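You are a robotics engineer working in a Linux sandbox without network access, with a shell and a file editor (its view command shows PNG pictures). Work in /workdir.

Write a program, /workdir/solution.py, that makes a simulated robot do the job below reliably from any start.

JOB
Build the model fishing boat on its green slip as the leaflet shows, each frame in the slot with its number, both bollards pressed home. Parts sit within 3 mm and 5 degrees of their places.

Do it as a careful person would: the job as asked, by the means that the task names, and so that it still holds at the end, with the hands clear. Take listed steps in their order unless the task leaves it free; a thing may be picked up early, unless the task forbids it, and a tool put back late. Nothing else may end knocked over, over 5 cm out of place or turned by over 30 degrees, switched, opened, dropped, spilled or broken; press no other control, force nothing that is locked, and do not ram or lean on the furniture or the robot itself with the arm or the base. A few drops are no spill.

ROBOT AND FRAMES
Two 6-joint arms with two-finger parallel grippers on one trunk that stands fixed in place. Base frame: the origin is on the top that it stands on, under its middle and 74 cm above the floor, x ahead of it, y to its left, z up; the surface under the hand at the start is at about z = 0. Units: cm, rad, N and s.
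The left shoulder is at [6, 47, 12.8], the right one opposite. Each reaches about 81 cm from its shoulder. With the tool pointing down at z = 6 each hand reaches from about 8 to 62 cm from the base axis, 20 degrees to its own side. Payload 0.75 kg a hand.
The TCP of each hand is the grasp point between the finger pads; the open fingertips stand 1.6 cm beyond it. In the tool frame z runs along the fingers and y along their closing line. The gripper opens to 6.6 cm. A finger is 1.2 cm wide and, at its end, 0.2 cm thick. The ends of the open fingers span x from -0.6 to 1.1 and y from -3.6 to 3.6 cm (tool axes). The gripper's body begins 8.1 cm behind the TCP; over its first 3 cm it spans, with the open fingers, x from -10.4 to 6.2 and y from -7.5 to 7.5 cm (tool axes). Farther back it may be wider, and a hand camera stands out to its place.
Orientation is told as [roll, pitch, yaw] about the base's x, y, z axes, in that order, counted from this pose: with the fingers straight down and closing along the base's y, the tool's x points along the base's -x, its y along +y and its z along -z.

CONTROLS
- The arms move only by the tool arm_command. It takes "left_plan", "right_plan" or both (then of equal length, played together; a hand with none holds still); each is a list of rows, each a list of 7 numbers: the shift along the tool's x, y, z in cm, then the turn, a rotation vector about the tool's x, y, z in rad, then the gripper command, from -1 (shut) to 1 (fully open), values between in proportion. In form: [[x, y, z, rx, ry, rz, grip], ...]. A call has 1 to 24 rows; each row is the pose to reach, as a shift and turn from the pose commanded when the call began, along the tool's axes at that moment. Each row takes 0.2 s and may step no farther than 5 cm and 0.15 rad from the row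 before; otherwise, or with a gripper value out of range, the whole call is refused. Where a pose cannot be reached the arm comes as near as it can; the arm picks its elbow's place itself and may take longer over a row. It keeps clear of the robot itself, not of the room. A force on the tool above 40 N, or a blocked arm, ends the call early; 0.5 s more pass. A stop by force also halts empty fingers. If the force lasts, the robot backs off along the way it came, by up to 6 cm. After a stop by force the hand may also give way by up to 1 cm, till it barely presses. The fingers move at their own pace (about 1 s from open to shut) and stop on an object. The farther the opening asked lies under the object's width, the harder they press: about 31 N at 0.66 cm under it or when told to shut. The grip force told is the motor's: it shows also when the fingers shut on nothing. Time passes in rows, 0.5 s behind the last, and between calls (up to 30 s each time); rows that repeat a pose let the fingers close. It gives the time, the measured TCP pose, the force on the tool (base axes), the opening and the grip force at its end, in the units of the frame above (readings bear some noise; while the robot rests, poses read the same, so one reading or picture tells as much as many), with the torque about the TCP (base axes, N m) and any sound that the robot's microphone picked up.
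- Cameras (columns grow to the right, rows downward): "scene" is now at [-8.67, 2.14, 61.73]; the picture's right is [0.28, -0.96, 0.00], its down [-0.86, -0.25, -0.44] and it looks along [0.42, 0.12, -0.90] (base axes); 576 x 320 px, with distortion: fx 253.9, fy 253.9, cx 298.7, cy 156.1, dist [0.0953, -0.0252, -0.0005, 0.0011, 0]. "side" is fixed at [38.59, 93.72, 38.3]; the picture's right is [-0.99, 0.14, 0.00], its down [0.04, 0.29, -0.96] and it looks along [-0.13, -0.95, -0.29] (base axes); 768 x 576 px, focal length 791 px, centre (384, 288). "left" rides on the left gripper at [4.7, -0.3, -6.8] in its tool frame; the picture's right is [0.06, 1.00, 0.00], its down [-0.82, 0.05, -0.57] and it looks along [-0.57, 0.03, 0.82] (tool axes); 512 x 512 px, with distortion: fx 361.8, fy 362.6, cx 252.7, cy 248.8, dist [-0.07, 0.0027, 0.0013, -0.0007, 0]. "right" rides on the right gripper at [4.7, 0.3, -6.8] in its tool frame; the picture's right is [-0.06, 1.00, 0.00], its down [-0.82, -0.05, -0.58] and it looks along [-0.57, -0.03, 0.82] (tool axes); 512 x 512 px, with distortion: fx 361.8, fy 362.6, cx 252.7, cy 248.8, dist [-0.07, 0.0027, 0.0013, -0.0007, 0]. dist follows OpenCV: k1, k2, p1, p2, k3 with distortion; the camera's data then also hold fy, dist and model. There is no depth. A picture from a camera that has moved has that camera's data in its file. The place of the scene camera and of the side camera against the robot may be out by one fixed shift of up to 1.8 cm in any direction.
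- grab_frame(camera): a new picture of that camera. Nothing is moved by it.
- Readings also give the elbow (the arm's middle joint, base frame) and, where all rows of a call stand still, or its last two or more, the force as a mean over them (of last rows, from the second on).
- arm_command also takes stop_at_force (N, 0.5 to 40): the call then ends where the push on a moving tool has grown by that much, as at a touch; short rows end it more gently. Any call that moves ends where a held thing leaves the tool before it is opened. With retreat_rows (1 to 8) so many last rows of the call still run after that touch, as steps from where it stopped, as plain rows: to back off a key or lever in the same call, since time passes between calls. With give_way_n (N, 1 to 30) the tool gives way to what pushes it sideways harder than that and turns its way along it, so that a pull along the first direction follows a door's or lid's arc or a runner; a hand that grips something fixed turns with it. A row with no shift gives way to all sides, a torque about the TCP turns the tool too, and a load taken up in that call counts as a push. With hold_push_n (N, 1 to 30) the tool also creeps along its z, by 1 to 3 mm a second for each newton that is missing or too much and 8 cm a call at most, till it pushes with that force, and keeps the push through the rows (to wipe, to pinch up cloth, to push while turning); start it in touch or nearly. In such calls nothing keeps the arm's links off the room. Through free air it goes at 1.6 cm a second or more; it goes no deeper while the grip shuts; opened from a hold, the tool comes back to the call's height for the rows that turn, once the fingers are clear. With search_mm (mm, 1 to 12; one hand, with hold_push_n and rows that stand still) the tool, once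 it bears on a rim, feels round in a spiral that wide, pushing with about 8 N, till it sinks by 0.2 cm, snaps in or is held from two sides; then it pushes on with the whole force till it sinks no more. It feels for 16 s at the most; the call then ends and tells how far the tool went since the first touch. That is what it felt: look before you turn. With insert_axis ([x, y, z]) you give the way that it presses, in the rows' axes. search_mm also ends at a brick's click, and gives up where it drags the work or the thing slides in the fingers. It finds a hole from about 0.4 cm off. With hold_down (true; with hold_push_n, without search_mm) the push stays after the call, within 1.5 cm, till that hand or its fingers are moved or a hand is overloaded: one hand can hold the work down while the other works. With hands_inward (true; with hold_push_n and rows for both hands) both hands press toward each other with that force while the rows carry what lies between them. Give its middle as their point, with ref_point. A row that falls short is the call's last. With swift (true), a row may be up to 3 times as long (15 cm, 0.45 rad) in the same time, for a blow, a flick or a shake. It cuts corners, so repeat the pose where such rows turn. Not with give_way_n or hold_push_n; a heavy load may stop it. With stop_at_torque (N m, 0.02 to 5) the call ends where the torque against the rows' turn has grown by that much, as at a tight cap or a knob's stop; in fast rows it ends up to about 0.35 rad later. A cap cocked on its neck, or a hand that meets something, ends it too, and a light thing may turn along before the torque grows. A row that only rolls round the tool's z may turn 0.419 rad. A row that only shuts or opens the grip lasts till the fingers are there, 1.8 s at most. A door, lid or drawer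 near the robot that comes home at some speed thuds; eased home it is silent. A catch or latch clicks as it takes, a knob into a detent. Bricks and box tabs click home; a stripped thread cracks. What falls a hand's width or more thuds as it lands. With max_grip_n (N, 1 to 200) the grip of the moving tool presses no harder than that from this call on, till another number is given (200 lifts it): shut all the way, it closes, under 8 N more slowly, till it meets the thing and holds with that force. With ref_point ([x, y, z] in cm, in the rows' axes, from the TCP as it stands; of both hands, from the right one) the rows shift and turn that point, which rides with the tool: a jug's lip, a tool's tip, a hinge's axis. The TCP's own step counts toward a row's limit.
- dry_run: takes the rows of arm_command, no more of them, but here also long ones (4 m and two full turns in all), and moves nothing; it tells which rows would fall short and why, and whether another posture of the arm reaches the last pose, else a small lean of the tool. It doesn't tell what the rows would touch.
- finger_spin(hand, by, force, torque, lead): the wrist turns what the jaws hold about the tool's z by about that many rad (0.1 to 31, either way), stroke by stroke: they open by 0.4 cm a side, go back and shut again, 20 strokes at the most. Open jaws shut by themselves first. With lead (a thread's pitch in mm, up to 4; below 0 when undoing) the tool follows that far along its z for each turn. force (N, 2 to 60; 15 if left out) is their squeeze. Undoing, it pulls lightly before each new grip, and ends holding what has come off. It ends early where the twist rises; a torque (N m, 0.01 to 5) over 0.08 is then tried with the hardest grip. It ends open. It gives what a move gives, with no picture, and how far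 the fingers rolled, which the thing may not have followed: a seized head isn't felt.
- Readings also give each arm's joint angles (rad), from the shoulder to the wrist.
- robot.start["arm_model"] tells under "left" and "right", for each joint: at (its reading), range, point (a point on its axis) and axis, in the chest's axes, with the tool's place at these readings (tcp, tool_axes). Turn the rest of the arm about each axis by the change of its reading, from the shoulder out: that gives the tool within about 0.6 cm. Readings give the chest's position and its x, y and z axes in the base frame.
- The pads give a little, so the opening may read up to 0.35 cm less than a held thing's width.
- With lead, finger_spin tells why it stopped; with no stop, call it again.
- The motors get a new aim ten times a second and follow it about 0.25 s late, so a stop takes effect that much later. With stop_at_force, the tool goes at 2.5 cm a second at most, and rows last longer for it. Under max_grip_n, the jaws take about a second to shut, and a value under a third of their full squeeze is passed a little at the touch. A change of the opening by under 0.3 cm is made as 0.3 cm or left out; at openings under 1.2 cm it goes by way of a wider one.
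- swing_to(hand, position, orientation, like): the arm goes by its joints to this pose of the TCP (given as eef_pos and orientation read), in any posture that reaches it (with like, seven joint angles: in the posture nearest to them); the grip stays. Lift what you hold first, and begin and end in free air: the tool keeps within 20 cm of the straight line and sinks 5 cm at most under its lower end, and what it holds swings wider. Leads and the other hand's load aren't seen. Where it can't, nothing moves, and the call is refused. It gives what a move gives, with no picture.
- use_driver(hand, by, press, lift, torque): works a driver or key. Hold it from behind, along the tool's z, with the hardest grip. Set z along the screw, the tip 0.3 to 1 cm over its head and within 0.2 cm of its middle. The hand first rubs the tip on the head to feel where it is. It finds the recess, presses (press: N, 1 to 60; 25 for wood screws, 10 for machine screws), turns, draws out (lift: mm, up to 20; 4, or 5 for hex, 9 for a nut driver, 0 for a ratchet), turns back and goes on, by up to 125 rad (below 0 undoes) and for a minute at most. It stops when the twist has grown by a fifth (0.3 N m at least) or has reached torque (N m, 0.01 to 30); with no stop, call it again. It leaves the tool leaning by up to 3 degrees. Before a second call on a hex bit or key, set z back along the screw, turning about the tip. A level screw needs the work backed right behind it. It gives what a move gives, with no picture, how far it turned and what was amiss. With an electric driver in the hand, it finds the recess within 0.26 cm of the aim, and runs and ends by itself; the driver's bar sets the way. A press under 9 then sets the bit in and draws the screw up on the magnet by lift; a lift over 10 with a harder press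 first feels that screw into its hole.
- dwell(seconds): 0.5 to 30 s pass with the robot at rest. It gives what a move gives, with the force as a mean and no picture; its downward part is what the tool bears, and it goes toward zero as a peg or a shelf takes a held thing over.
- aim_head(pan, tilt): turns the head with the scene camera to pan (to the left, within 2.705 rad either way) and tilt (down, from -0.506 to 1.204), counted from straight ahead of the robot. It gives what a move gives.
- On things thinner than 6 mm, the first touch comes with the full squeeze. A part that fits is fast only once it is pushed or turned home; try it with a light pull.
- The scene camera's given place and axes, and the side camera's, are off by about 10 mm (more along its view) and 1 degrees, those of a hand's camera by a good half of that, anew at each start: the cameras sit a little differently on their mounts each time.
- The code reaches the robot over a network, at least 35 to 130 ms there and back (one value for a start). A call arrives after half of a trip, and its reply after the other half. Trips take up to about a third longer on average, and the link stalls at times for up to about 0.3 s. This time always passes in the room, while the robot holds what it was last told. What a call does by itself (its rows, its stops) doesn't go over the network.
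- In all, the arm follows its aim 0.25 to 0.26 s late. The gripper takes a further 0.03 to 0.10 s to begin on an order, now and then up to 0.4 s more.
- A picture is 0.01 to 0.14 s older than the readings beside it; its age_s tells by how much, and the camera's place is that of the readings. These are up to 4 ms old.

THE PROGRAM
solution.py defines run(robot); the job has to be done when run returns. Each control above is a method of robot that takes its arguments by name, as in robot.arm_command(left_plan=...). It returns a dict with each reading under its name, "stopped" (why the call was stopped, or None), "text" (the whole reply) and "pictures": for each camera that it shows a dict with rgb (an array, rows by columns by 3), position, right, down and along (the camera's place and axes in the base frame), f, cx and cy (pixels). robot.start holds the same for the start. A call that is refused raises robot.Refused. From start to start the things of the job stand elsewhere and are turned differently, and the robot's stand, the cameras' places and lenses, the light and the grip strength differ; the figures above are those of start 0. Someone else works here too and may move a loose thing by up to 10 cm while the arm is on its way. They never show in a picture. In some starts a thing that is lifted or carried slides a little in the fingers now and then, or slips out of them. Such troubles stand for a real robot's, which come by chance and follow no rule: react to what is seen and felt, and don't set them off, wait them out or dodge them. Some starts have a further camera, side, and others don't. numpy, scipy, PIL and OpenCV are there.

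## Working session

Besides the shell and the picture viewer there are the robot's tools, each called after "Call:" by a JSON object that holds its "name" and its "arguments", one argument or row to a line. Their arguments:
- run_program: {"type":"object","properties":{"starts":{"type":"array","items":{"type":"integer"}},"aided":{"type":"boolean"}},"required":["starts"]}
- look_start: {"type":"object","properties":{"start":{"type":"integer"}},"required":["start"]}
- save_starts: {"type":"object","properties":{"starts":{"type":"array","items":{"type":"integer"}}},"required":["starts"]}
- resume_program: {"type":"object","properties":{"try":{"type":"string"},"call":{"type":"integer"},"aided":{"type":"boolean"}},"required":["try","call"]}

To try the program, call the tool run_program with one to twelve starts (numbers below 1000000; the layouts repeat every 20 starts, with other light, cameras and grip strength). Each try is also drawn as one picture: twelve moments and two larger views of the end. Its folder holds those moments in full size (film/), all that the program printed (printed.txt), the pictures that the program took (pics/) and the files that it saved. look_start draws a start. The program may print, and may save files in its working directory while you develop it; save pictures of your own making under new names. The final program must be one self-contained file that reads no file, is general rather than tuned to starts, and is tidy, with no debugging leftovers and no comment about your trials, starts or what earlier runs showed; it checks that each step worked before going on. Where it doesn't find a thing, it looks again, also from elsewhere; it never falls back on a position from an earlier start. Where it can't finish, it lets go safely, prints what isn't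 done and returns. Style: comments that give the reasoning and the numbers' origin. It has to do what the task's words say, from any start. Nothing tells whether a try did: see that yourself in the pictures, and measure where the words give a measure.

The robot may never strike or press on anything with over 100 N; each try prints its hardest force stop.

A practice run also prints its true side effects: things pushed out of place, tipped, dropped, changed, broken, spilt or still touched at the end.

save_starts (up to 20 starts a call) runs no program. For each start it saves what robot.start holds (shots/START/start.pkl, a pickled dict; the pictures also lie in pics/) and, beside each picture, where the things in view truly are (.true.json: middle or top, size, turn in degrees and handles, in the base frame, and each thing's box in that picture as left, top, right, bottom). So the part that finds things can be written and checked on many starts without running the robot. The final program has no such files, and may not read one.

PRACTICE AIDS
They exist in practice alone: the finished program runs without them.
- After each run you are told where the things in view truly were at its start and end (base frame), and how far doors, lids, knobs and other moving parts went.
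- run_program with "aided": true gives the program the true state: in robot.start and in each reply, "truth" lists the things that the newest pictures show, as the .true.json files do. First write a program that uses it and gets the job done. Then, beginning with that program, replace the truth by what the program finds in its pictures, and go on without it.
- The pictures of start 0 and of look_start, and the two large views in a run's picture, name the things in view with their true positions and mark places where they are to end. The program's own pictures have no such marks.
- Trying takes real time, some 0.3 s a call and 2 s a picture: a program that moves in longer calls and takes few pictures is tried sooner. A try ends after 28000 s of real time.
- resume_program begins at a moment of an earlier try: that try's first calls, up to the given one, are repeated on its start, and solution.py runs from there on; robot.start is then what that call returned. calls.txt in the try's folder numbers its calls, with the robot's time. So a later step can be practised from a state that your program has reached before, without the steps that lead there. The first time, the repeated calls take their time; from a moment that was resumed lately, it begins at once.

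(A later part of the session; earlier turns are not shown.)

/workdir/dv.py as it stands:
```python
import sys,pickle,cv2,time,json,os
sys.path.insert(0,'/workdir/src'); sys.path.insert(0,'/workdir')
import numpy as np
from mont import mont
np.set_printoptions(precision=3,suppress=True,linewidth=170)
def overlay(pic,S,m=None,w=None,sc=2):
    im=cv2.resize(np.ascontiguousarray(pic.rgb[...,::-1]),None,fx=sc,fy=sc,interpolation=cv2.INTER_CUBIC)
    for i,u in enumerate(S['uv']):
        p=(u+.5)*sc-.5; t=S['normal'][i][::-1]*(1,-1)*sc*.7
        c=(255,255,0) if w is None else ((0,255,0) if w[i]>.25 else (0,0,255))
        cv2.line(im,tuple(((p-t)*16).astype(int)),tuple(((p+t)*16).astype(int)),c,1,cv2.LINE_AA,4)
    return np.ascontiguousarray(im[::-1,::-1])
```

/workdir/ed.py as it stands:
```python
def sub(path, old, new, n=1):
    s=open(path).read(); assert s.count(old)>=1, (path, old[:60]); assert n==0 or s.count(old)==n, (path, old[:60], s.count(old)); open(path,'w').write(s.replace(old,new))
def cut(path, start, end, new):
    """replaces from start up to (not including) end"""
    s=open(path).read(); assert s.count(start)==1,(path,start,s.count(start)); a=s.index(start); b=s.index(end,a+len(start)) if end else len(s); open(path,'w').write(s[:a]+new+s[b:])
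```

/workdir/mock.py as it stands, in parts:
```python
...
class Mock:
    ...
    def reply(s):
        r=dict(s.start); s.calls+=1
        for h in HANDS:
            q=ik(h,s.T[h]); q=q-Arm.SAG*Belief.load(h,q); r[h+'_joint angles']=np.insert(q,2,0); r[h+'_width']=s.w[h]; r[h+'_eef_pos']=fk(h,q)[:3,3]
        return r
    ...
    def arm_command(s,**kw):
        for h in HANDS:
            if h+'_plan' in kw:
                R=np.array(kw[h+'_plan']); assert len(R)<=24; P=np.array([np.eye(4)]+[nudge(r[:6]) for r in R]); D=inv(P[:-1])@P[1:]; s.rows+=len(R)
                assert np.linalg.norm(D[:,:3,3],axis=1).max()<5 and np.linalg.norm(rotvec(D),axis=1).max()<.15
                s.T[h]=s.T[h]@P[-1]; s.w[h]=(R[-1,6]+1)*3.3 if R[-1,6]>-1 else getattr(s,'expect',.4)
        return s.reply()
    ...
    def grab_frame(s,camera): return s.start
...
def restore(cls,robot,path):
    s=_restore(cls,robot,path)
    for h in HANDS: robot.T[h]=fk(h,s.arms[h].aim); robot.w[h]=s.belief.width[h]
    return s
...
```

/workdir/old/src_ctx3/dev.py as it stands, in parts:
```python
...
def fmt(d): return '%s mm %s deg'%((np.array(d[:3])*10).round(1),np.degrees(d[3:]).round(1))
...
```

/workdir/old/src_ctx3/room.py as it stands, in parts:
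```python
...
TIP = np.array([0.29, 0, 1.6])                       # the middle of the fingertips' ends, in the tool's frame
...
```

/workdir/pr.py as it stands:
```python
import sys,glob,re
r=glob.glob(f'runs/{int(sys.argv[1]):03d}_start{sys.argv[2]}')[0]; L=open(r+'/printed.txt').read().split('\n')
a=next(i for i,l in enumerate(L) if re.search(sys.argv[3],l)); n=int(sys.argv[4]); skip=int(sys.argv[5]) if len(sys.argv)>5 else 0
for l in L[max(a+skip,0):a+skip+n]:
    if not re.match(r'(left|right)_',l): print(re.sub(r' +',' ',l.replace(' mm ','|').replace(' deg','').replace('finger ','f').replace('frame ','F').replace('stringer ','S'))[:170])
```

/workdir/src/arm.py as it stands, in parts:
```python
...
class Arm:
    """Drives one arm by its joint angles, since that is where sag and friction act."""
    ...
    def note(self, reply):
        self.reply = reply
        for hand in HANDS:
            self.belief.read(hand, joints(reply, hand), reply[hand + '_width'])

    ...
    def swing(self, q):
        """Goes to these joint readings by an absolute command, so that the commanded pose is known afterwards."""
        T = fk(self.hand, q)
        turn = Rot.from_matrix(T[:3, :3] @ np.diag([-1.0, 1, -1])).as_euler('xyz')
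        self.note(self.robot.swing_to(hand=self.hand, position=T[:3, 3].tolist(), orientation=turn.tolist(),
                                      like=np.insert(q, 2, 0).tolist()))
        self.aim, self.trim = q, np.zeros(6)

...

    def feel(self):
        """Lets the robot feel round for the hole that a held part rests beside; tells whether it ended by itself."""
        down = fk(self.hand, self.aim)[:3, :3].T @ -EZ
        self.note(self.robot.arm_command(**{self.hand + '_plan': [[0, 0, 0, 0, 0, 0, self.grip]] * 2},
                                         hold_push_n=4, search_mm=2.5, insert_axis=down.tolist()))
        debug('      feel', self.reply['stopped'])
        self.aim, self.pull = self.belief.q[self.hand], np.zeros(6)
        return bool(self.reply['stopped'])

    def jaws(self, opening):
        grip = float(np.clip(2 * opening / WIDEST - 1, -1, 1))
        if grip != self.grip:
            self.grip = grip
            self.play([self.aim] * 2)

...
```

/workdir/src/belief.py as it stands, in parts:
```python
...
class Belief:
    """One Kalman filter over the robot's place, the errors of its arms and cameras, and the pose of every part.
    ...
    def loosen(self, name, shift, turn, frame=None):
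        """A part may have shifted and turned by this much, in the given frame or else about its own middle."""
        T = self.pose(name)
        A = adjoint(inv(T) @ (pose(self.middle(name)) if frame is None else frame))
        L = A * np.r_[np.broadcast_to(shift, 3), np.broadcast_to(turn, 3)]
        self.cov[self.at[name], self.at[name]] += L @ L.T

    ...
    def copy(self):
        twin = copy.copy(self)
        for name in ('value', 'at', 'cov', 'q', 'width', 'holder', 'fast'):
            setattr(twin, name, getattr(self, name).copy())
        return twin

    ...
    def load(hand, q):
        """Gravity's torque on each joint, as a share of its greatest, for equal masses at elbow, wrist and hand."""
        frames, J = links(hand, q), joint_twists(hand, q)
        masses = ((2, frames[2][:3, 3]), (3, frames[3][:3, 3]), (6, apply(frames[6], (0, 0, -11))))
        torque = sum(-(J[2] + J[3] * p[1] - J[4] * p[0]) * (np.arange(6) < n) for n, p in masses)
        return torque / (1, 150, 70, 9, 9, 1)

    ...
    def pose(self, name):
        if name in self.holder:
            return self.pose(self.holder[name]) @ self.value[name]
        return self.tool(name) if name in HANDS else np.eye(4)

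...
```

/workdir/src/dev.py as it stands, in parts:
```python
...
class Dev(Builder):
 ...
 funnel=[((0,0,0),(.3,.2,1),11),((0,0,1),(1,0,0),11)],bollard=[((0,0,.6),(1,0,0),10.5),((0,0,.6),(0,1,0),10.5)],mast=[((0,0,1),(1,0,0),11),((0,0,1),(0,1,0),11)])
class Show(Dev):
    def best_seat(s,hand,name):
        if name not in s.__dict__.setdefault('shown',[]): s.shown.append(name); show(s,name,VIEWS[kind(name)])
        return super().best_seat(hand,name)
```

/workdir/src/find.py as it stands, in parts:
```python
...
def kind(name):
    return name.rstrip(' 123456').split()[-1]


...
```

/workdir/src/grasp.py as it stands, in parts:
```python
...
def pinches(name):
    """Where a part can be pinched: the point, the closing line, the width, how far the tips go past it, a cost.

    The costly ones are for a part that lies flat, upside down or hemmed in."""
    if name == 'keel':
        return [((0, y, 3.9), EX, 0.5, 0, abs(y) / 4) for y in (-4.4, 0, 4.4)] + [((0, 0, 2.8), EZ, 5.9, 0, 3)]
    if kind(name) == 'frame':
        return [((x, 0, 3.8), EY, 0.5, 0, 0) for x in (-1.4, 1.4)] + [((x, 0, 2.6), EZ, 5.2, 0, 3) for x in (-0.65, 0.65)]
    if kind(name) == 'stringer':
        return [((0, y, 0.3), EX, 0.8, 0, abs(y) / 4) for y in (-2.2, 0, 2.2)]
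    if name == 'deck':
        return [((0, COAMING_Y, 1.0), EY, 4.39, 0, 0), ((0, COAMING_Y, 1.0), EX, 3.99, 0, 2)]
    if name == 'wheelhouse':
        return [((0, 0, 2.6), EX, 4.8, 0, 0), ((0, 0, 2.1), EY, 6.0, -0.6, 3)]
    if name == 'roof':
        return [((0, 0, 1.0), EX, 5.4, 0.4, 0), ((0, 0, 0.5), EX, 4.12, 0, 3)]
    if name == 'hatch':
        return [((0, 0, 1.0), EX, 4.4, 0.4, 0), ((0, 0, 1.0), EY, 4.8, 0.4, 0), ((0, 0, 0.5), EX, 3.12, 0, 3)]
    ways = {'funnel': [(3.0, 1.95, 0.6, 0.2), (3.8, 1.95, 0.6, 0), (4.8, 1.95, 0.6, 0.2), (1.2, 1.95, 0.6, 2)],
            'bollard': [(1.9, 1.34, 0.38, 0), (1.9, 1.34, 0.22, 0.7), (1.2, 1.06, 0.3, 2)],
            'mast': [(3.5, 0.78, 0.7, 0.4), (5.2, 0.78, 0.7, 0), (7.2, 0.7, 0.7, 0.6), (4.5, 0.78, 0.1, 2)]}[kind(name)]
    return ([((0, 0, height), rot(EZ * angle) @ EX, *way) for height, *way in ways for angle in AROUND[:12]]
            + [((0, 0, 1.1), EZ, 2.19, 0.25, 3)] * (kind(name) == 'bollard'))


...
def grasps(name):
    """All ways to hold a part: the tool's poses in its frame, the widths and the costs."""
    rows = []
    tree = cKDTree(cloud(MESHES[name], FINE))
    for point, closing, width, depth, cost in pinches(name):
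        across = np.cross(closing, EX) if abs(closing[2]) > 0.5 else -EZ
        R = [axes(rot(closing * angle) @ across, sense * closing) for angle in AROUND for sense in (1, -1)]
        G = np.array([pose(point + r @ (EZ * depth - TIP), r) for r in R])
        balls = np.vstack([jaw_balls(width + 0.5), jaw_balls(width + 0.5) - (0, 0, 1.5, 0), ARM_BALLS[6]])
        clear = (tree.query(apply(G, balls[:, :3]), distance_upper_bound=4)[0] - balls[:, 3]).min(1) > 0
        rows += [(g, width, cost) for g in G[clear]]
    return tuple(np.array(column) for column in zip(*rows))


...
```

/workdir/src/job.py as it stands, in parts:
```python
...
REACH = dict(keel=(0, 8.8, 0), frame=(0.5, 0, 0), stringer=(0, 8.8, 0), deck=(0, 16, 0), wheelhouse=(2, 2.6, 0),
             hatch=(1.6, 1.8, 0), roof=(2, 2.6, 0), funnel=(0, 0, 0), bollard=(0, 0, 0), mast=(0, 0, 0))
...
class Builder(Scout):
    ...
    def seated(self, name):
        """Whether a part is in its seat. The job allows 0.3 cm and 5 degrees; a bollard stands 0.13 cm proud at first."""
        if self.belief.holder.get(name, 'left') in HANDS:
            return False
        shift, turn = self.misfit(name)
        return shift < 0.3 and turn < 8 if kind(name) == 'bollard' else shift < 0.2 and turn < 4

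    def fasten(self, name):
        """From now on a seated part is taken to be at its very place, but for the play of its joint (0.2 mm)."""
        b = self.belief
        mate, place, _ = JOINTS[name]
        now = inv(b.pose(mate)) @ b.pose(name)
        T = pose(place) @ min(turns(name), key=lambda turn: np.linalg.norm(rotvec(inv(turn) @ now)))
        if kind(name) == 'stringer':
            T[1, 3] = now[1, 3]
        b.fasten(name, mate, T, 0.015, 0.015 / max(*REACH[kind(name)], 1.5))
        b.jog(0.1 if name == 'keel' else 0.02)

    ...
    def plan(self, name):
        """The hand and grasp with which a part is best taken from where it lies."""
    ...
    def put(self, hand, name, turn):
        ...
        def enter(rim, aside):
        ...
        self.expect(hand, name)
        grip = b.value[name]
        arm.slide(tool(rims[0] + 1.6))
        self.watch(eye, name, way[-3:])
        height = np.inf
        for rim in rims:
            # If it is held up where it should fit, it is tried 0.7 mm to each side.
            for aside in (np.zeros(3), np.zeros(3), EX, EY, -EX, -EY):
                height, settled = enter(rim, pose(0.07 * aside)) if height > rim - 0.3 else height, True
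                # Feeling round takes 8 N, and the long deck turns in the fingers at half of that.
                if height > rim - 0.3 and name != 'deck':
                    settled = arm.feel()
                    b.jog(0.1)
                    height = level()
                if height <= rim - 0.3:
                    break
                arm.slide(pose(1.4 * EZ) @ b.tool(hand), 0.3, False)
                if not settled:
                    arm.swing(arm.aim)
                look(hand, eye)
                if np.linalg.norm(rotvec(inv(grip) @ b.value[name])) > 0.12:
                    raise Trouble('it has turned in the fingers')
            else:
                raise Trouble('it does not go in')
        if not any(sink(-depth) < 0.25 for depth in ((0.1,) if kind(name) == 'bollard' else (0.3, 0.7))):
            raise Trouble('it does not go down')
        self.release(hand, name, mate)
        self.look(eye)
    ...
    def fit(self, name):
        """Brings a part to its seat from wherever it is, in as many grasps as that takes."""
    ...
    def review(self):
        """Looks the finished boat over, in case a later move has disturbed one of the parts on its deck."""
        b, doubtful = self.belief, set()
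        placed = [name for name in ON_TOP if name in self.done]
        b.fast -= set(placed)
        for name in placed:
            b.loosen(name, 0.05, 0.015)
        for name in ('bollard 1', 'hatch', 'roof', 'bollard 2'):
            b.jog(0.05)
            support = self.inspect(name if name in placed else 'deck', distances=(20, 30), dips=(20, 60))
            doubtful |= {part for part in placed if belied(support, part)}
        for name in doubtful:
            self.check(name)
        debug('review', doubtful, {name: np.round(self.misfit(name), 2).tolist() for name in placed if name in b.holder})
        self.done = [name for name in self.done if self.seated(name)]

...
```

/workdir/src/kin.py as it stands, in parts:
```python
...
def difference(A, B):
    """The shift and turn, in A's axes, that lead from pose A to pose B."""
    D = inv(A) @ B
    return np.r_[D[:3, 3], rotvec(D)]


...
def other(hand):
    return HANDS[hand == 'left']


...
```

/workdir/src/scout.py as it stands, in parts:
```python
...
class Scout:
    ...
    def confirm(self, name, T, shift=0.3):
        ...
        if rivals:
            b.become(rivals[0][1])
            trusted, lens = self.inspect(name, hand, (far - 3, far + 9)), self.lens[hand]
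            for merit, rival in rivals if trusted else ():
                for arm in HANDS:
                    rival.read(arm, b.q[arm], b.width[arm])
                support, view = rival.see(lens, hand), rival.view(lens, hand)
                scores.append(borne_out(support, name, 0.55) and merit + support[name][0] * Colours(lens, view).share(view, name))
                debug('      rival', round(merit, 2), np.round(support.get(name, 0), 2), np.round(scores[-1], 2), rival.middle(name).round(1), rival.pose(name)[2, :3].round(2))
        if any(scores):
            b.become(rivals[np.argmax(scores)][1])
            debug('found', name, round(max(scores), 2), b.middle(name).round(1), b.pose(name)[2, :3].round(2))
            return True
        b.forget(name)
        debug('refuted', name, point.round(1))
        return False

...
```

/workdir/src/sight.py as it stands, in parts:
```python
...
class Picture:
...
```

```bash
cd /workdir; ls -l --time-style=full-iso runs/032_start101/ck_found.pkl runs/032_start101/printed.txt runs/032_start101/film.png runs/032_start103/printed.txt | awk '{print $7,$9}'; cat tr.py; python pr.py 32 101 "DONE roof" 60 | cut -c1-150; grep -n "rival\|^found" runs/032_start101/printed.txt | sed 's/  */ /g' | cut -c1-120
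```

```text
03:32:46.826911934 runs/032_start101/ck_found.pkl
00:00:00.000000000 runs/032_start101/film.png
04:20:52.208227779 runs/032_start101/printed.txt
03:32:25.706911163 runs/032_start103/printed.txt
"""tr.py RUN START part from to step: believed pose of a part before each picture"""
import os; os.environ['OMP_NUM_THREADS']='1'; os.environ['OPENBLAS_NUM_THREADS']='1'
from dv import *
from dev import *
import glob
r=glob.glob(f'runs/{int(sys.argv[1]):03d}_start'+sys.argv[2])[0]; last=None
for k in range(int(sys.argv[4]),int(sys.argv[5]),int(sys.argv[6])):
    if not os.path.exists(f'{r}/o/{k:03d}.pkl'): continue
    data,hand,b=pickle.load(open(f'{r}/o/{k:03d}.pkl','rb'))
    if sys.argv[3] not in b.holder: continue
    d=difference(np.eye(4),b.pose(sys.argv[3]))
    if last is None or np.abs((d-last)*(1,1,1,10,10,10)).max()>0.06: print(k,hand[0],fmt(d)); last=d
DONE roof [0. 0.] cpu 256
CHECKPOINT roof call 756
bollard 1: neither hand can get at it
RECOVER bollard 1
CHECKPOINT trouble1 call 756
 [237 r bollard 1] jump 0.5 boat:0.86/1012
 [238 r bollard 1] jump 0.7 boat:0.70/246
bollard 1: neither hand can get at it
RECOVER bollard 1
CHECKPOINT trouble2 call 767
 [239 r bollard 1] jump 0.4 boat:0.83/1130
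 [240 r bollard 1] jump 0.6 
bollard 1: neither hand can get at it
RECOVER bollard 1
CHECKPOINT trouble3 call 775
 [241 r bollard 1] jump 0.8 boat:0.80/1019
 [242 r bollard 1] jump 0.8 boat:0.74/35
bollard 1: neither hand can get at it
RECOVER bollard 1
CHECKPOINT trouble4 call 784
 [243 r bollard 1] jump 0.4 boat:0.82/1064
 [244 r bollard 1] jump 0.4 
bollard 1: neither hand can get at it
RECOVER bollard 1
CHECKPOINT trouble5 call 792
 [245 r bollard 1] jump 0.6 boat:0.88/966
 [246 r bollard 1] jump 1.0 boat:0.81/524
plan bollard 1 right 6.91 put 2.86 [-0.2 -0.1 1.9] [-0.97 -0.26 0. ] [0. 0. 1.]
 [247 r bollard 1] jump 0.7 boat:0.59/99
 [248 r bollard 1] jump 0.3 boat:0.57/69
at grasp [ 0.1 0.8 -0.9]|[ 0.1 -0.2 -0. ]
width 1.28 21.8
 [249 r bollard 1] jump 0.4 bollard 1:0.90/40 boat:0.52/56
in hand [ 0.5 -0.2 -0.9]|[-0.1 0.3 1.2]
 [250 r bollard 1] jump 1.1 bollard 1:0.98/41 boat:0.71/228
 [251 l bollard 1] jump 0.6 bollard 1:1.00/19 boat:0.87/306
 sway 0.64
 [252 l bollard 1] jump 0.7 bollard 1:0.95/22 boat:0.86/310
 sway 1.62
 [253 l bollard 1] jump 0.9 bollard 1:1.00/13 boat:0.72/554
 sway 0.54
 [254 r bollard 1] jump 0.7 bollard 1:0.92/38 boat:0.80/303
 [255 l bollard 1] jump 0.1 bollard 1:1.00/12 boat:0.72/517
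 off [[0.1, -0.2, -1.0], [0.1, -0.2, -1.0]] [0.0, -1.8, 3.0] grip [-0.2 0. -0. ]|[0. 0.8 0.4]
 sink 0.7
 [256 r bollard 1] jump 0.1 bollard 1:0.91/35 boat:0.80/325
 [257 l bollard 1] jump 0.1 bollard 1:0.71/7 boat:0.70/489
 off [[0.1, 0.0, 2.1], [0.1, 0.0, 2.1]] [-0.1, -2.8, 2.4] grip [-0.2 0. 0. ]|[-0. 1. 0.5]
 sink 0.31
 [258 r bollard 1] jump 0.0 bollard 1:0.89/36 boat:0.82/324
 [259 l bollard 1] jump 0.2 bollard 1:1.00/9 boat:0.71/487
 off [[-0.1, -0.0, 1.2], [-0.1, -0.0, 1.2]] [0.6, -3.1, 4.2] grip [-0.3 0. 0.1]|[-0. 1. 0.6]
 [260 l bollard 1] jump 0.2 boat:0.75/558
 [261 r bollard 1] jump 0.5 boat:0.72/533
seated bollard 1 [ 0.1 -0.1 1.3]|[1. 0.7 0.4] [0.028 0.016 0.02 0.017 0.02 0.077]
 [262 r bollard 1] jump 0.5 right f+:0.08/137 right f-:0.04/134 boat:0.74/765
 [263 l bollard 1] jump 0.8 boat:0.71/750
 sway 0.43
 [264 l bollard 1] jump 0.1 boat:0.72/761
 [265 l bollard 1] jump 0.2 boat:0.72/765
32: rival 0.87 [ 0.92 138. ] 1.57 [ 21.5 -34.6 2.1] [0.02 0.02 1. ]
33:found roof 1.57 [ 21.5 -34.6 2.1] [0.02 0.02 1. ]
42: rival 0.57 [ 0.94 376. ] 1.33 [ 8.7 -33.8 3. ] [-0. -0. 1.]
43: rival 0.46 [ 0.89 369. ] 1.18 [ 8.7 -33.8 3. ] [ 0. -0. -1.]
44:found wheelhouse 1.33 [ 8.7 -33.8 3. ] [-0. -0. 1.]
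53: rival 0.63 [ 0.84 61. ] 1.22 [ 24.9 -41.9 3.8] [0.01 0. 1. ]
54:found funnel 1.22 [ 24.9 -41.9 3.8] [0.01 0. 1. ]
62: rival 0.46 [ 1. 30.] 1.18 [ 0.1 -32.4 1.5] [0.99 0. 0.12]
63:found bollard 1 1.18 [ 0.1 -32.4 1.5] [0.99 0. 0.12]
72: rival 0.92 [ 0.98 117. ] 1.7 [ 21.2 -23.6 1.5] [-0.01 0.01 1. ]
73:found hatch 1.7 [ 21.2 -23.6 1.5] [-0.01 0.01 1. ]
79: rival 0.43 [ 0.92 25. ] 0.91 [ -9.4 -16.9 0.6] [ 0.99 -0.02 0.15]
80:found bollard 2 0.91 [ -9.4 -16.9 0.6] [ 0.99 -0.02 0.15]
```

View /workdir/runs/032_start101/film.png

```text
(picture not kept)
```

```bash
cd /workdir; cat > t1.py <<'EOF'
import os; os.environ['OMP_NUM_THREADS']='1'; os.environ['OPENBLAS_NUM_THREADS']='1'
from dv import *
from dev import *
import glob
r=glob.glob(f'runs/{int(sys.argv[1]):03d}_start'+sys.argv[2])[0]
for name in sys.argv[3].split(','):
  last=None; print(name)
  for k in range(0,900):
    if not os.path.exists(f'{r}/o/{k:03d}.pkl'): break
    data,hand,b=pickle.load(open(f'{r}/o/{k:03d}.pkl','rb'))
    if name not in b.fast: continue
    if last is None: first=b.value[name]
    d=difference(first,b.value[name])
    if last is None or np.abs((d-last)*(1,1,1,6,6,6)).max()>0.04: print(k,hand[0],fmt(d),fmt(np.sqrt(np.diag(b.cov)[b.at[name]]))); last=d
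EOF
python t1.py 32 101 "frame 5,frame 2,keel,slip,deck" | sed 's/  */ /g'; grep -n "feel\|press\|seated" runs/032_start101/printed.txt | sed 's/  */ /g' | cut -c1-130
```

```text
frame 5
118 l [0. 0. 0.] mm [0. 0. 0.] deg [0.2 0.2 0.2] mm [0.6 0.6 0.6] deg
122 r [-0. 0.1 -0. ] mm [0.2 0.1 1.5] deg [0.1 0.1 0.1] mm [0.2 0.3 0.4] deg
123 r [ 0. -0. -0.] mm [ 0.2 -0.2 3.2] deg [0.1 0.1 0.1] mm [0.2 0.2 0.2] deg
124 l [ 0.1 -0. 0. ] mm [ 0.2 -0.3 3.6] deg [0.1 0.1 0.1] mm [0.2 0.2 0.2] deg
129 r [-0. -0.1 -0. ] mm [0. 0. 4.] deg [0.1 0.1 0.1] mm [0.1 0.1 0.1] deg
340 r [-0.2 -0.4 0.2] mm [-0.6 -0.3 5.2] deg [1.4 0.9 0.8] mm [1.3 1.6 1.4] deg
342 r [ 0.8 -1.1 0.8] mm [-0.6 0.5 4.5] deg [1.8 1.5 1.5] mm [2. 2.2 2.1] deg
344 r [0. 0. 0.] mm [0. 0. 0.] deg [0.2 0.2 0.2] mm [0.6 0.6 0.6] deg
frame 2
67 l [0. 0. 0.] mm [0. 0. 0.] deg [0.2 0.2 0.2] mm [0.6 0.6 0.6] deg
keel
33 l [0. 0. 0.] mm [0. 0. 0.] deg [0.2 0.2 0.2] mm [0.1 0.9 0.1] deg
45 l [0. 0.2 0. ] mm [-0. 0.4 -0. ] deg [0.1 0.1 0.1] mm [0.1 0.1 0. ] deg
60 l [0. 0.1 0. ] mm [-0. 0. -0.] deg [0. 0.1 0.1] mm [0. 0.3 0. ] deg
79 l [0. 0.2 0.1] mm [-0. -0.6 -0. ] deg [0. 0.1 0.1] mm [0. 0.1 0. ] deg
81 r [-0. 0.2 0.1] mm [-0. -0.2 -0. ] deg [0. 0.1 0.1] mm [0. 0.3 0. ] deg
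83 r [-0. 0.2 0.1] mm [-0. 0.3 -0. ] deg [0. 0.1 0.1] mm [0. 0.3 0. ] deg
103 r [0. 0.1 0.1] mm [ 0. -0.1 -0. ] deg [0. 0. 0.1] mm [0. 0.1 0. ] deg
114 l [0. 0.1 0.2] mm [ 0. 0.3 -0. ] deg [0. 0. 0.1] mm [0. 0.9 0. ] deg
127 l [0. 0.1 0.2] mm [ 0. -0.2 -0. ] deg [0. 0. 0.1] mm [0. 0.1 0. ] deg
143 r [0. 0.1 0.2] mm [ 0. 0.6 -0. ] deg [0. 0. 0.1] mm [0. 0.3 0. ] deg
145 l [0. 0.1 0.2] mm [ 0. 0.1 -0. ] deg [0. 0. 0.1] mm [0. 0.1 0. ] deg
154 r [0.1 0.1 0.2] mm [ 0. 0.7 -0. ] deg [0. 0. 0.1] mm [0. 0.3 0. ] deg
155 r [0.1 0.1 0.2] mm [ 0. 1.3 -0. ] deg [0. 0. 0.1] mm [0. 0.3 0. ] deg
156 r [0.1 0.1 0.2] mm [ 0. 1.7 -0. ] deg [0. 0. 0.1] mm [0. 0.1 0. ] deg
158 r [0.1 0.1 0.2] mm [ 0. 0.2 -0. ] deg [0. 0. 0.1] mm [0. 0.2 0. ] deg
181 l [0.1 0.1 0.1] mm [ 0. 0.8 -0. ] deg [0. 0. 0.] mm [0. 0.3 0. ] deg
189 l [0.1 0.1 0.1] mm [ 0. 0.1 -0. ] deg [0. 0. 0.] mm [0. 0.1 0. ] deg
211 l [0.1 0.1 0.1] mm [ 0.1 0.8 -0. ] deg [0. 0. 0.] mm [0. 0.1 0. ] deg
213 r [0.1 0.1 0.1] mm [ 0.1 0.4 -0. ] deg [0. 0. 0.] mm [0. 0.1 0. ] deg
219 l [0.1 0.1 0.1] mm [ 0.1 -0. -0. ] deg [0. 0. 0.] mm [0. 0.1 0. ] deg
238 r [0.1 0.1 0.1] mm [ 0. -0.5 -0. ] deg [0. 0. 0.] mm [0. 0.1 0. ] deg
242 r [0.1 0.1 0.1] mm [ 0. -0.1 -0. ] deg [0. 0. 0.] mm [0. 0.1 0. ] deg
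289 r [0.1 0.1 0.1] mm [ 0.1 0.3 -0. ] deg [0. 0. 0.] mm [0. 0.2 0. ] deg
306 r [0.1 0.1 0.1] mm [ 0.1 -0.1 -0. ] deg [0. 0. 0.] mm [0. 0.1 0. ] deg
311 l [0.1 0.1 0.1] mm [ 0.1 0.8 -0. ] deg [0. 0. 0.] mm [0. 0.2 0. ] deg
319 l [0.1 0.1 0. ] mm [ 0.1 0.3 -0. ] deg [0. 0. 0.] mm [0. 0.1 0. ] deg
336 l [0.1 0.1 0.1] mm [ 0.1 -0.1 0. ] deg [0. 0. 0.] mm [0. 0.4 0. ] deg
slip
0 l [0. 0. 0.] mm [0. 0. 0.] deg [1. 1. 0.] mm [0. 0. 0.4] deg
30 l [-0.7 -1.8 0. ] mm [ 0. -0. -0.] deg [0.3 0.4 0. ] mm [0. 0. 0.2] deg
39 r [-0.6 -1.4 0. ] mm [ 0. -0. -0.1] deg [0.2 0.2 0. ] mm [0. 0. 0.1] deg
47 l [-1.1 -2.1 0. ] mm [ 0. -0. -0.2] deg [0.3 0.4 0. ] mm [0. 0. 0.1] deg
66 r [-0.8 -1.7 0. ] mm [ 0. -0. -0.1] deg [0.1 0.1 0. ] mm [0. 0. 0.1] deg
83 r [-1. -0.9 0. ] mm [ 0. -0. -0.3] deg [0.3 0.3 0. ] mm [0. 0. 0.1] deg
95 r [-0.8 -0.3 0. ] mm [ 0. -0. -0.3] deg [0.3 0.4 0. ] mm [0. 0. 0.1] deg
110 l [-0.9 -0.7 0. ] mm [ 0. -0. -0.3] deg [0.1 0.1 0. ] mm [0. 0. 0.] deg
122 r [-1. -1.2 0. ] mm [ 0. -0. -0.3] deg [0.2 0.1 0. ] mm [0. 0. 0.1] deg
125 r [-0.9 -1.7 0. ] mm [-0. -0. -0.3] deg [0.1 0.1 0. ] mm [0. 0. 0.] deg
153 r [-1. -2.1 0. ] mm [-0. -0. -0.2] deg [0.3 0.3 0. ] mm [0. 0. 0.1] deg
167 l [-0.4 -2.1 0. ] mm [-0. -0. -0.4] deg [0.3 0.4 0. ] mm [0. 0. 0.1] deg
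174 l [-0.5 -1.6 0. ] mm [-0. -0. -0.3] deg [0.2 0.2 0. ] mm [0. 0. 0.1] deg
178 l [-0.9 -1.5 0. ] mm [-0. -0. -0.3] deg [0.1 0.2 0. ] mm [0. 0. 0.] deg
181 l [-1.2 -2.6 0. ] mm [-0. -0. -0.1] deg [0.4 0.4 0. ] mm [0. 0. 0.1] deg
185 r [-2.9 -2.2 0. ] mm [-0. -0. -0.2] deg [0.6 0.4 0. ] mm [0. 0. 0.2] deg
188 l [-2.2 -2. 0. ] mm [-0. -0. -0.3] deg [0.2 0.2 0. ] mm [0. 0. 0.1] deg
189 l [-1.4 -2.2 0.1] mm [-0. -0. -0.3] deg [0.1 0.2 0. ] mm [0. 0. 0.1] deg
196 l [-1.1 -2.7 0.1] mm [-0. -0. -0.1] deg [0.4 0.3 0. ] mm [0. 0. 0.1] deg
211 l [-1.2 -2.3 0.1] mm [-0. -0. -0.2] deg [0.2 0.2 0. ] mm [0. 0. 0.1] deg
213 r [-1.3 -1.8 0.1] mm [-0. -0. -0.2] deg [0.2 0.1 0. ] mm [0. 0. 0.1] deg
238 r [-0.7 -1.4 0.1] mm [-0. -0. -0.2] deg [0.2 0.3 0. ] mm [0. 0. 0.1] deg
242 r [-1.1 -2.1 0.1] mm [-0. -0. -0.2] deg [0.2 0.2 0. ] mm [0. 0. 0.1] deg
246 r [-1.1 -1.6 0.1] mm [-0. -0. -0.2] deg [0.2 0.2 0. ] mm [0. 0. 0.1] deg
249 r [-0.7 -0.8 0.1] mm [-0. -0. -0.1] deg [1. 0.4 0. ] mm [0. 0. 0.3] deg
250 r [-1.2 -0.7 0.1] mm [-0. -0. -0.] deg [0.8 0.3 0. ] mm [0. 0. 0.3] deg
251 l [-1.1 -1.4 0.1] mm [-0. -0. -0.1] deg [0.4 0.2 0. ] mm [0. 0. 0.1] deg
253 l [-1.4 -1.8 0.1] mm [-0. -0. -0.1] deg [0.2 0.2 0. ] mm [0. 0. 0.1] deg
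266 l [-1. -2. 0.1] mm [-0. -0. -0.1] deg [1. 1. 0.] mm [0. 0. 0.4] deg
267 r [-0.7 -2.5 0.1] mm [-0. -0. -0.2] deg [0.3 0.2 0. ] mm [0. 0. 0.1] deg
275 l [-0.2 -2.2 0.1] mm [-0. -0. -0.2] deg [0.5 1.5 0. ] mm [0. 0. 0.3] deg
276 l [-1.6 -2.2 0.1] mm [-0. -0. 0.1] deg [1.3 4. 0. ] mm [0. 0. 1.1] deg
279 r [-2.7 -2.7 0.1] mm [-0. -0. -0.7] deg [0.5 0.8 0. ] mm [0. 0. 0.2] deg
280 r [-2.3 -2.1 0.1] mm [-0. -0. -0.5] deg [0.4 0.3 0. ] mm [0. 0. 0.1] deg
297 l [-2.3 -1.5 0.1] mm [-0. -0. -0.4] deg [0.3 0.2 0. ] mm [0. 0. 0.1] deg
300 r [-1.3 -1.9 0.1] mm [-0. -0. -0.2] deg [0.2 0.2 0. ] mm [0. 0. 0.1] deg
336 l [-1. -2.5 0.1] mm [-0. -0. -0.1] deg [0.6 0.5 0. ] mm [0. 0. 0.2] deg
deck
170 r [0. 0. 0.] mm [0. 0. 0.] deg [0.2 0.2 0.2] mm [0.1 0.1 0.1] deg
99: feel stopped in row 2 (right hand): it sank and bears again, or is held from two sides; the commanded pose is now the measured
107:seated keel [0.1 0.3 0. ] mm [-0.1 0.1 0. ] deg [0.011 0.016 0.033 0.003 0.002 0.001]
144:seated frame 1 [ 0.2 -0. 0.3] mm [-0.1 -0.5 -0. ] deg [0.018 0.014 0.025 0.004 0.006 0.003]
181:seated frame 2 [0.2 0.3 0.1] mm [ 0.1 -0. 0.2] deg [0.019 0.012 0.026 0.003 0.006 0.002]
212: feel None
220:seated frame 3 [-0. -0. 0.1] mm [-0.1 0.3 -0.9] deg [0.018 0.01 0.03 0.002 0.007 0.002]
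239: feel stopped in row 2 (left hand): it sank and bears again, or is held from two sides; the commanded pose is now the measured
247:seated frame 4 [0.1 0.4 0.4] mm [ 0.6 -0.2 -0.3] deg [0.014 0.012 0.024 0.003 0.005 0.002]
281: feel stopped in row 2 (right hand): it sank and bears again, or is held from two sides; the commanded pose is now the measure
289:seated frame 5 [0.2 0.1 0.1] mm [-0. -0.2 0.2] deg [0.019 0.011 0.017 0.003 0.004 0.002]
321:seated frame 6 [ 0. -0.2 0.1] mm [ 0.1 -0.1 0. ] deg [0.02 0.011 0.027 0.003 0.008 0.002]
348:seated stringer 1 [-0.2 1.7 -0.4] mm [ 0. 0.1 -0.3] deg [0.01 0.025 0.044 0.006 0.008 0.002]
375:seated stringer 2 [0.2 0.4 1.1] mm [-0.1 -1.3 -0.2] deg [0.012 0.029 0.042 0.006 0.016 0.002]
401:seated deck [ 0.2 -0.2 -0.1] mm [-0.1 -0. -0.1] deg [0.023 0.022 0.027 0.002 0.003 0.002]
423: feel None
431:seated wheelhouse [ 0.2 -0.4 0.1] mm [-0. 0.9 0.3] deg [0.012 0.013 0.014 0.002 0.003 0.002]
465:seated hatch [-0.3 -0.1 0.6] mm [-0.1 0.1 0. ] deg [0.013 0.014 0.017 0.006 0.006 0.004]
486: feel None
494:seated funnel [-0.5 1.9 -0.3] mm [ 2.1 0. -0.7] deg [0.019 0.029 0.018 0.012 0.008 0.027]
519:seated funnel [-0.2 -0.2 -0. ] mm [-0.1 0.1 -0.4] deg [0.013 0.015 0.017 0.005 0.004 0.028]
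546:seated roof [-0.4 -1.3 -0.5] mm [ 0.3 -0.1 -0.1] deg [0.013 0.027 0.038 0.004 0.007 0.003]
601:seated bollard 1 [ 0.1 -0.1 1.3] mm [1. 0.7 0.4] deg [0.028 0.016 0.02 0.017 0.02 0.077]
607: press [1.0, 1.0, 10.5] tip [-0.1 -0.4 1. ]
608: press [0.2, -0.7, 12.3] tip [-0.5 -0.8 0.6]
609: press [-1.6, -2.3, 14.9] tip [-0.8 -1.5 0.1]
610: press [-1.2, -1.1, 19.5] tip [-0.5 -2.3 -0.8]
611: press [1.1, -0.8, 23.2] tip [ 0.1 -3.6 -1.7]
612: press [0.4, -2.0, 26.3] tip [-0.2 -4.3 -2.1]
613: press [0.2, -2.7, 28.6] tip [ 0.4 -4.9 -2.5]
614: press [-0.5, -3.8, 30.2] tip [ 0.5 -5.6 -2.7]
618: pressed [ 0.1 -0.1 0.3] mm [ -1.3 1.2 179.7] deg
662:seated bollard 2 [-0.2 -0.3 1.1] mm [-2.2 1.1 -1.2] deg [0.033 0.014 0.017 0.015 0.02 0.057]
668: press [0.9, -0.3, 10.9] tip [-0.6 -0.6 1.5]
669: press [-1.4, 2.9, 13.0] tip [-0.3 0.1 1.1]
670: press [1.8, -1.3, 17.8] tip [ 0.2 1.1 -0.3]
671: press [3.1, -2.8, 22.3] tip [ 0.6 1.4 -0.5]
672: press [2.1, -0.8, 26.7] tip [ 0.8 2.4 -1. ]
673: press [1.3, 2.1, 26.9] tip [ 1.2 4. -1.9]
674: press [2.4, 0.1, 33.0] tip [ 1.8 4.6 -2.2]
678: pressed [0.2 0.3 0. ] mm [ -1.3 -2. 178.7] deg
708:seated tall mast [-0.5 -0.4 1.4] mm [0.3 1.1 0.9] deg [0.03 0.023 0.049 0.005 0.007 0.027]
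746:seated short mast [-0.3 0.6 -0.1] mm [ 0.6 0.3 -1.9] deg [0.022 0.039 0.019 0.011 0.006 0.032]
```

```bash
cd /workdir; for s in 118 119 102; do grep "^      press" runs/029_start$s/printed.txt | sed 's/  */ /g; s/ mm / /g; s/ deg//g' | cut -c1-150 | awk 'NR%3==0' | head -12; echo; done
```

```text
 press [0.3 0.1 0.8] [ 1.9 -1.2 -178.6] pad [ 0.5 -0. -0.3] [ 0.1 0.6 -0. ] [-2.2, -5.0, 11.6] tip [-0.1 0.8 24.8]
 press [0.3 0.1 0.5] [ 1.9 -1.1 -178.4] pad [ 1.6 0.4 -0.4] [0.1 1.5 0.1] [-2.6, -7.7, 20.5] tip [-0.1 0.8 24.1]
 pressed [ 0.2 -0.2 0. ] [ 2.2 -0.8 -178. ] pad [ 0.3 0.6 -0.1] [-0.1 0.1 0.1]
 press [0.2 0. 0.7] [ -1.4 -1.3 136.6] pad [ 0.6 0.1 -0.4] [-0.1 0.4 0. ] [-2.1, 5.4, 8.2] tip [ 0.1 -0.8 24.2]
 press [0.3 0. 0.1] [ -1.6 -1.2 137.1] pad [ 1.8 -0.2 -0.9] [-0.4 1.5 0. ] [-2.4, 6.7, 17.7] tip [-0. -0.6 23.3]
 pressed [ 0.3 0. -0.3] [ -1.8 -1.2 137.5] pad [ 0.2 -1.2 -0.4] [-0.1 -0.2 0.3]

 press [0.2 0.1 1.1] [ -0.4 0.4 179.1] pad [0. 0.2 0. ] [ 0.1 0.2 -0. ] [-3.8, -6.2, 5.2] tip [ 0.2 0.4 23.4]
 press [0.3 0.1 0.9] [ -1. 0.4 179.1] pad [ 1. 0.5 -0. ] [0.1 0.9 0. ] [-2.3, -4.2, 14.6] tip [ 0.3 2. 23.6]
 press [0.4 0.2 0.7] [ -1.5 0.2 179.1] pad [ 2. 1. -0.3] [0.2 1.5 0. ] [-2.7, -5.8, 22.6] tip [-0.1 2.2 22.8]
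 press [0.5 0.2 0.4] [ -2.1 0.2 179.1] pad [ 2.6 1.2 -0.4] [0.3 1.7 0.1] [-2.5, -6.5, 30.5] tip [-0.1 1.9 22.7]
 press [0.3 0.2 1.2] [ -1.7 0.2 178.8] pad [-0.2 0.1 -0.1] [ 0. -0. -0.1] [-4.1, -6.6, 1.9] tip [-0.2 1.6 23.8]
 press [0.3 0.2 0.8] [ -1.8 0.2 178.4] pad [ 1.2 0.3 -0.1] [ 0.1 1. -0.1] [0.7, -0.6, 15.0] tip [-0.5 2.6 23.2]
 press [0.3 0.1 0.3] [ -2.3 0.4 178.1] pad [ 1.6 0.5 -0.2] [ 0.2 1.4 -0.2] [0.2, -2.5, 23.1] tip [-0.6 2.6 22.7]
 press [ 0.5 -0.1 1.4] [ -2.5 1.5 177.5] pad [ 0.1 -0. -0.1] [0.1 0. 0. ] [-2.4, -4.0, 3.6] tip [-0.1 0.2 24.4]
 press [ 0.5 -0. 1.1] [ -2.2 1.7 177.3] pad [1.4 0.5 0.2] [0.1 1.7 0.1] [-0.4, -3.3, 14.6] tip [-0. 0.9 23.9]
 press [ 0.6 -0. 0.6] [ -1.9 2.2 177.2] pad [1.5 0.7 0.1] [0.1 1.7 0. ] [-2.2, -3.1, 22.3] tip [-0.2 1.3 23.5]
 press [ 0.6 -0. 0.5] [ -1.8 2.8 177.1] pad [1.7 1.1 0.1] [ 0.1 1.8 -0. ] [-4.1, -8.9, 28.0] tip [-0.1 1.3 23.4]
 press [ 0.8 -0.1 1.1] [ -2.1 1.9 176.5] pad [0.1 0.1 0.1] [-0. -0. -0.1] [-0.3, -2.4, 2.7] tip [ 0.1 -0.1 25. ]

 press [ 0.1 -0.4 0.9] [ -0. -1.4 -167. ] pad [ 0.6 -0.2 -0.3] [0.1 0.3 0. ] [-3.2, -4.1, 9.2] tip [ 0.8 1.4 25. ]
 press [ 0.1 -0.4 0.4] [ -0.2 -1.3 -167.1] pad [ 2. -0.2 -0.5] [ 0.2 1.9 -0. ] [-3.1, -5.8, 17.5] tip [ 0.9 1.5 24. ]
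 pressed [ 0.2 -0.6 -0.1] [ 0.5 -1.4 -167.2] pad [ 0.2 0.1 -0.3] [-0. -0.2 -0. ]
```

```bash
cd /workdir; python - <<'EOF'
from ed import *
sub('src/scout.py',"np.round(scores[-1], 2)","round(float(scores[-1]), 2)")
A='src/arm.py'
cut(A,'    def feel(self):','    def jaws(self','''    def feel(self):
        """Lets the robot feel round for the hole that a held part rests beside."""
        down = fk(self.hand, self.aim)[:3, :3].T @ -EZ
        self.note(self.robot.arm_command(**{self.hand + '_plan': [[0, 0, 0, 0, 0, 0, self.grip]] * 2},
                                         hold_push_n=4, search_mm=2.5, insert_axis=down.tolist()))
        debug('      feel', self.reply['stopped'])
        self.aim, self.pull = self.belief.q[self.hand], np.zeros(6)
        # Only a stop leaves the commanded pose at the measured one.
        if not self.reply['stopped']:
            self.swing(self.aim + self.SAG * Belief.load(self.hand, self.aim))

''')
J='src/job.py'
sub(J,"""                height, settled = enter(rim, pose(0.07 * aside)) if height > rim - 0.3 else height, True
""","""                if height > rim - 0.3:
                    height = enter(rim, pose(0.07 * aside))
""")
sub(J,"settled = arm.feel()","arm.feel()")
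sub(J,"""                if not settled:
                    arm.swing(arm.aim)
""","")
sub(J,"b.fasten(name, mate, T, 0.015, 0.015 / max(*REACH[kind(name)], 1.5))","b.fasten(name, mate, T, 0.015 if name in ('keel', 'deck', 'wheelhouse') else 0.003, 0.0007)")
sub(J,"self.done = [name for name in self.done if self.seated(name)]","self.done = [name for name in self.done if name not in placed or self.seated(name)]")
G='src/grasp.py'
sub(G,"""        G = np.array([pose(point + r @ (EZ * depth - TIP), r) for r in R])
""","""        G = np.array([pose(point + r @ (EZ * depth - TIP), r) for r in R])
        # A bollard lies so low that a leaning finger gets at it only with its lower corner.
        if kind(name) == 'bollard' and depth < 0.3:
            G = np.concatenate([G @ pose(EX * aside) for aside in (-0.25, 0.25)])
""")
sub(G,"(1.9, 1.34, 0.22, 0.7)","(1.9, 1.34, 0.25, 0.7)")
D='src/dev.py'
sub(D,"class Show(Dev):","""_push=Arm.push
def push(a,point,force):
    _push(a,point,force)
    if a.reply[a.hand+'_contact_force'][2]>26:
        r=a.robot.grab_frame(camera=other(a.hand))['pictures'][other(a.hand)]; cv2.imwrite('o/press%d.jpg'%a.robot.n,r['rgb'][...,::-1])
        t=a.belief.copy(); t.loosen('keel',(.05,.1,.1),(.04,.02,.005),t.pose('keel')@pose((0,np.sign(point[1])*10.5,0))); sup=t.fit(Picture(r),other(a.hand))
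        print('      pitch',fmt(difference(a.belief.pose('keel'),t.pose('keel'))),np.round(sup.get('boat',0),2),a.robot.n)
Arm.push=push
class Show(Dev):""")
EOF
cat > t2.py <<'EOF'
import os; os.environ['OMP_NUM_THREADS']='1'; os.environ['OPENBLAS_NUM_THREADS']='1'
from mock import *
s=Dev.restore(Mock(1),'/workdir/runs/032_start101/ck_trouble1.pkl'); t=time.time()
for k in range(1,6):
    s=Dev.restore(Mock(1),f'/workdir/runs/032_start101/ck_trouble{k}.pkl')
    try: s.plan('bollard 1')
    except Trouble as e: print(e)
print(time.time()-t, len(grasps('bollard 1')[0]))
import resource; print(resource.getrusage(resource.RUSAGE_SELF).ru_maxrss/1e3,'MB')
EOF
mkdir -p /tmp/m; python t2.py; rmdir o 2>/dev/null; free -m
```

```text
plan bollard 1 right 10.75 put inf [-0.2 -0.3  1.1] [-0.97 -0.26  0.  ] [ 0.26 -0.97  0.  ]
plan bollard 1 right 11.69 put inf [-0.2 -0.3  1.1] [-0.97 -0.26  0.  ] [ 0.26 -0.97  0.  ]
plan bollard 1 right 13.94 put inf [-0.2 -0.3  1.1] [-0.97 -0.26  0.  ] [-0.26  0.97  0.  ]
plan bollard 1 right 13.17 put inf [-0.2 -0.3  1.1] [-0.97 -0.26  0.  ] [ 0.26 -0.97  0.  ]
plan bollard 1 right 12.43 put inf [-0.2 -0.3  1.1] [-0.97 -0.26  0.  ] [ 0.26 -0.97  0.  ]
4.213739395141602 2400
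172.952 MB
               total        used        free      shared  buff/cache   available
Mem:            3984         362        3027          13         836        3622
Swap:              0           0           0
```

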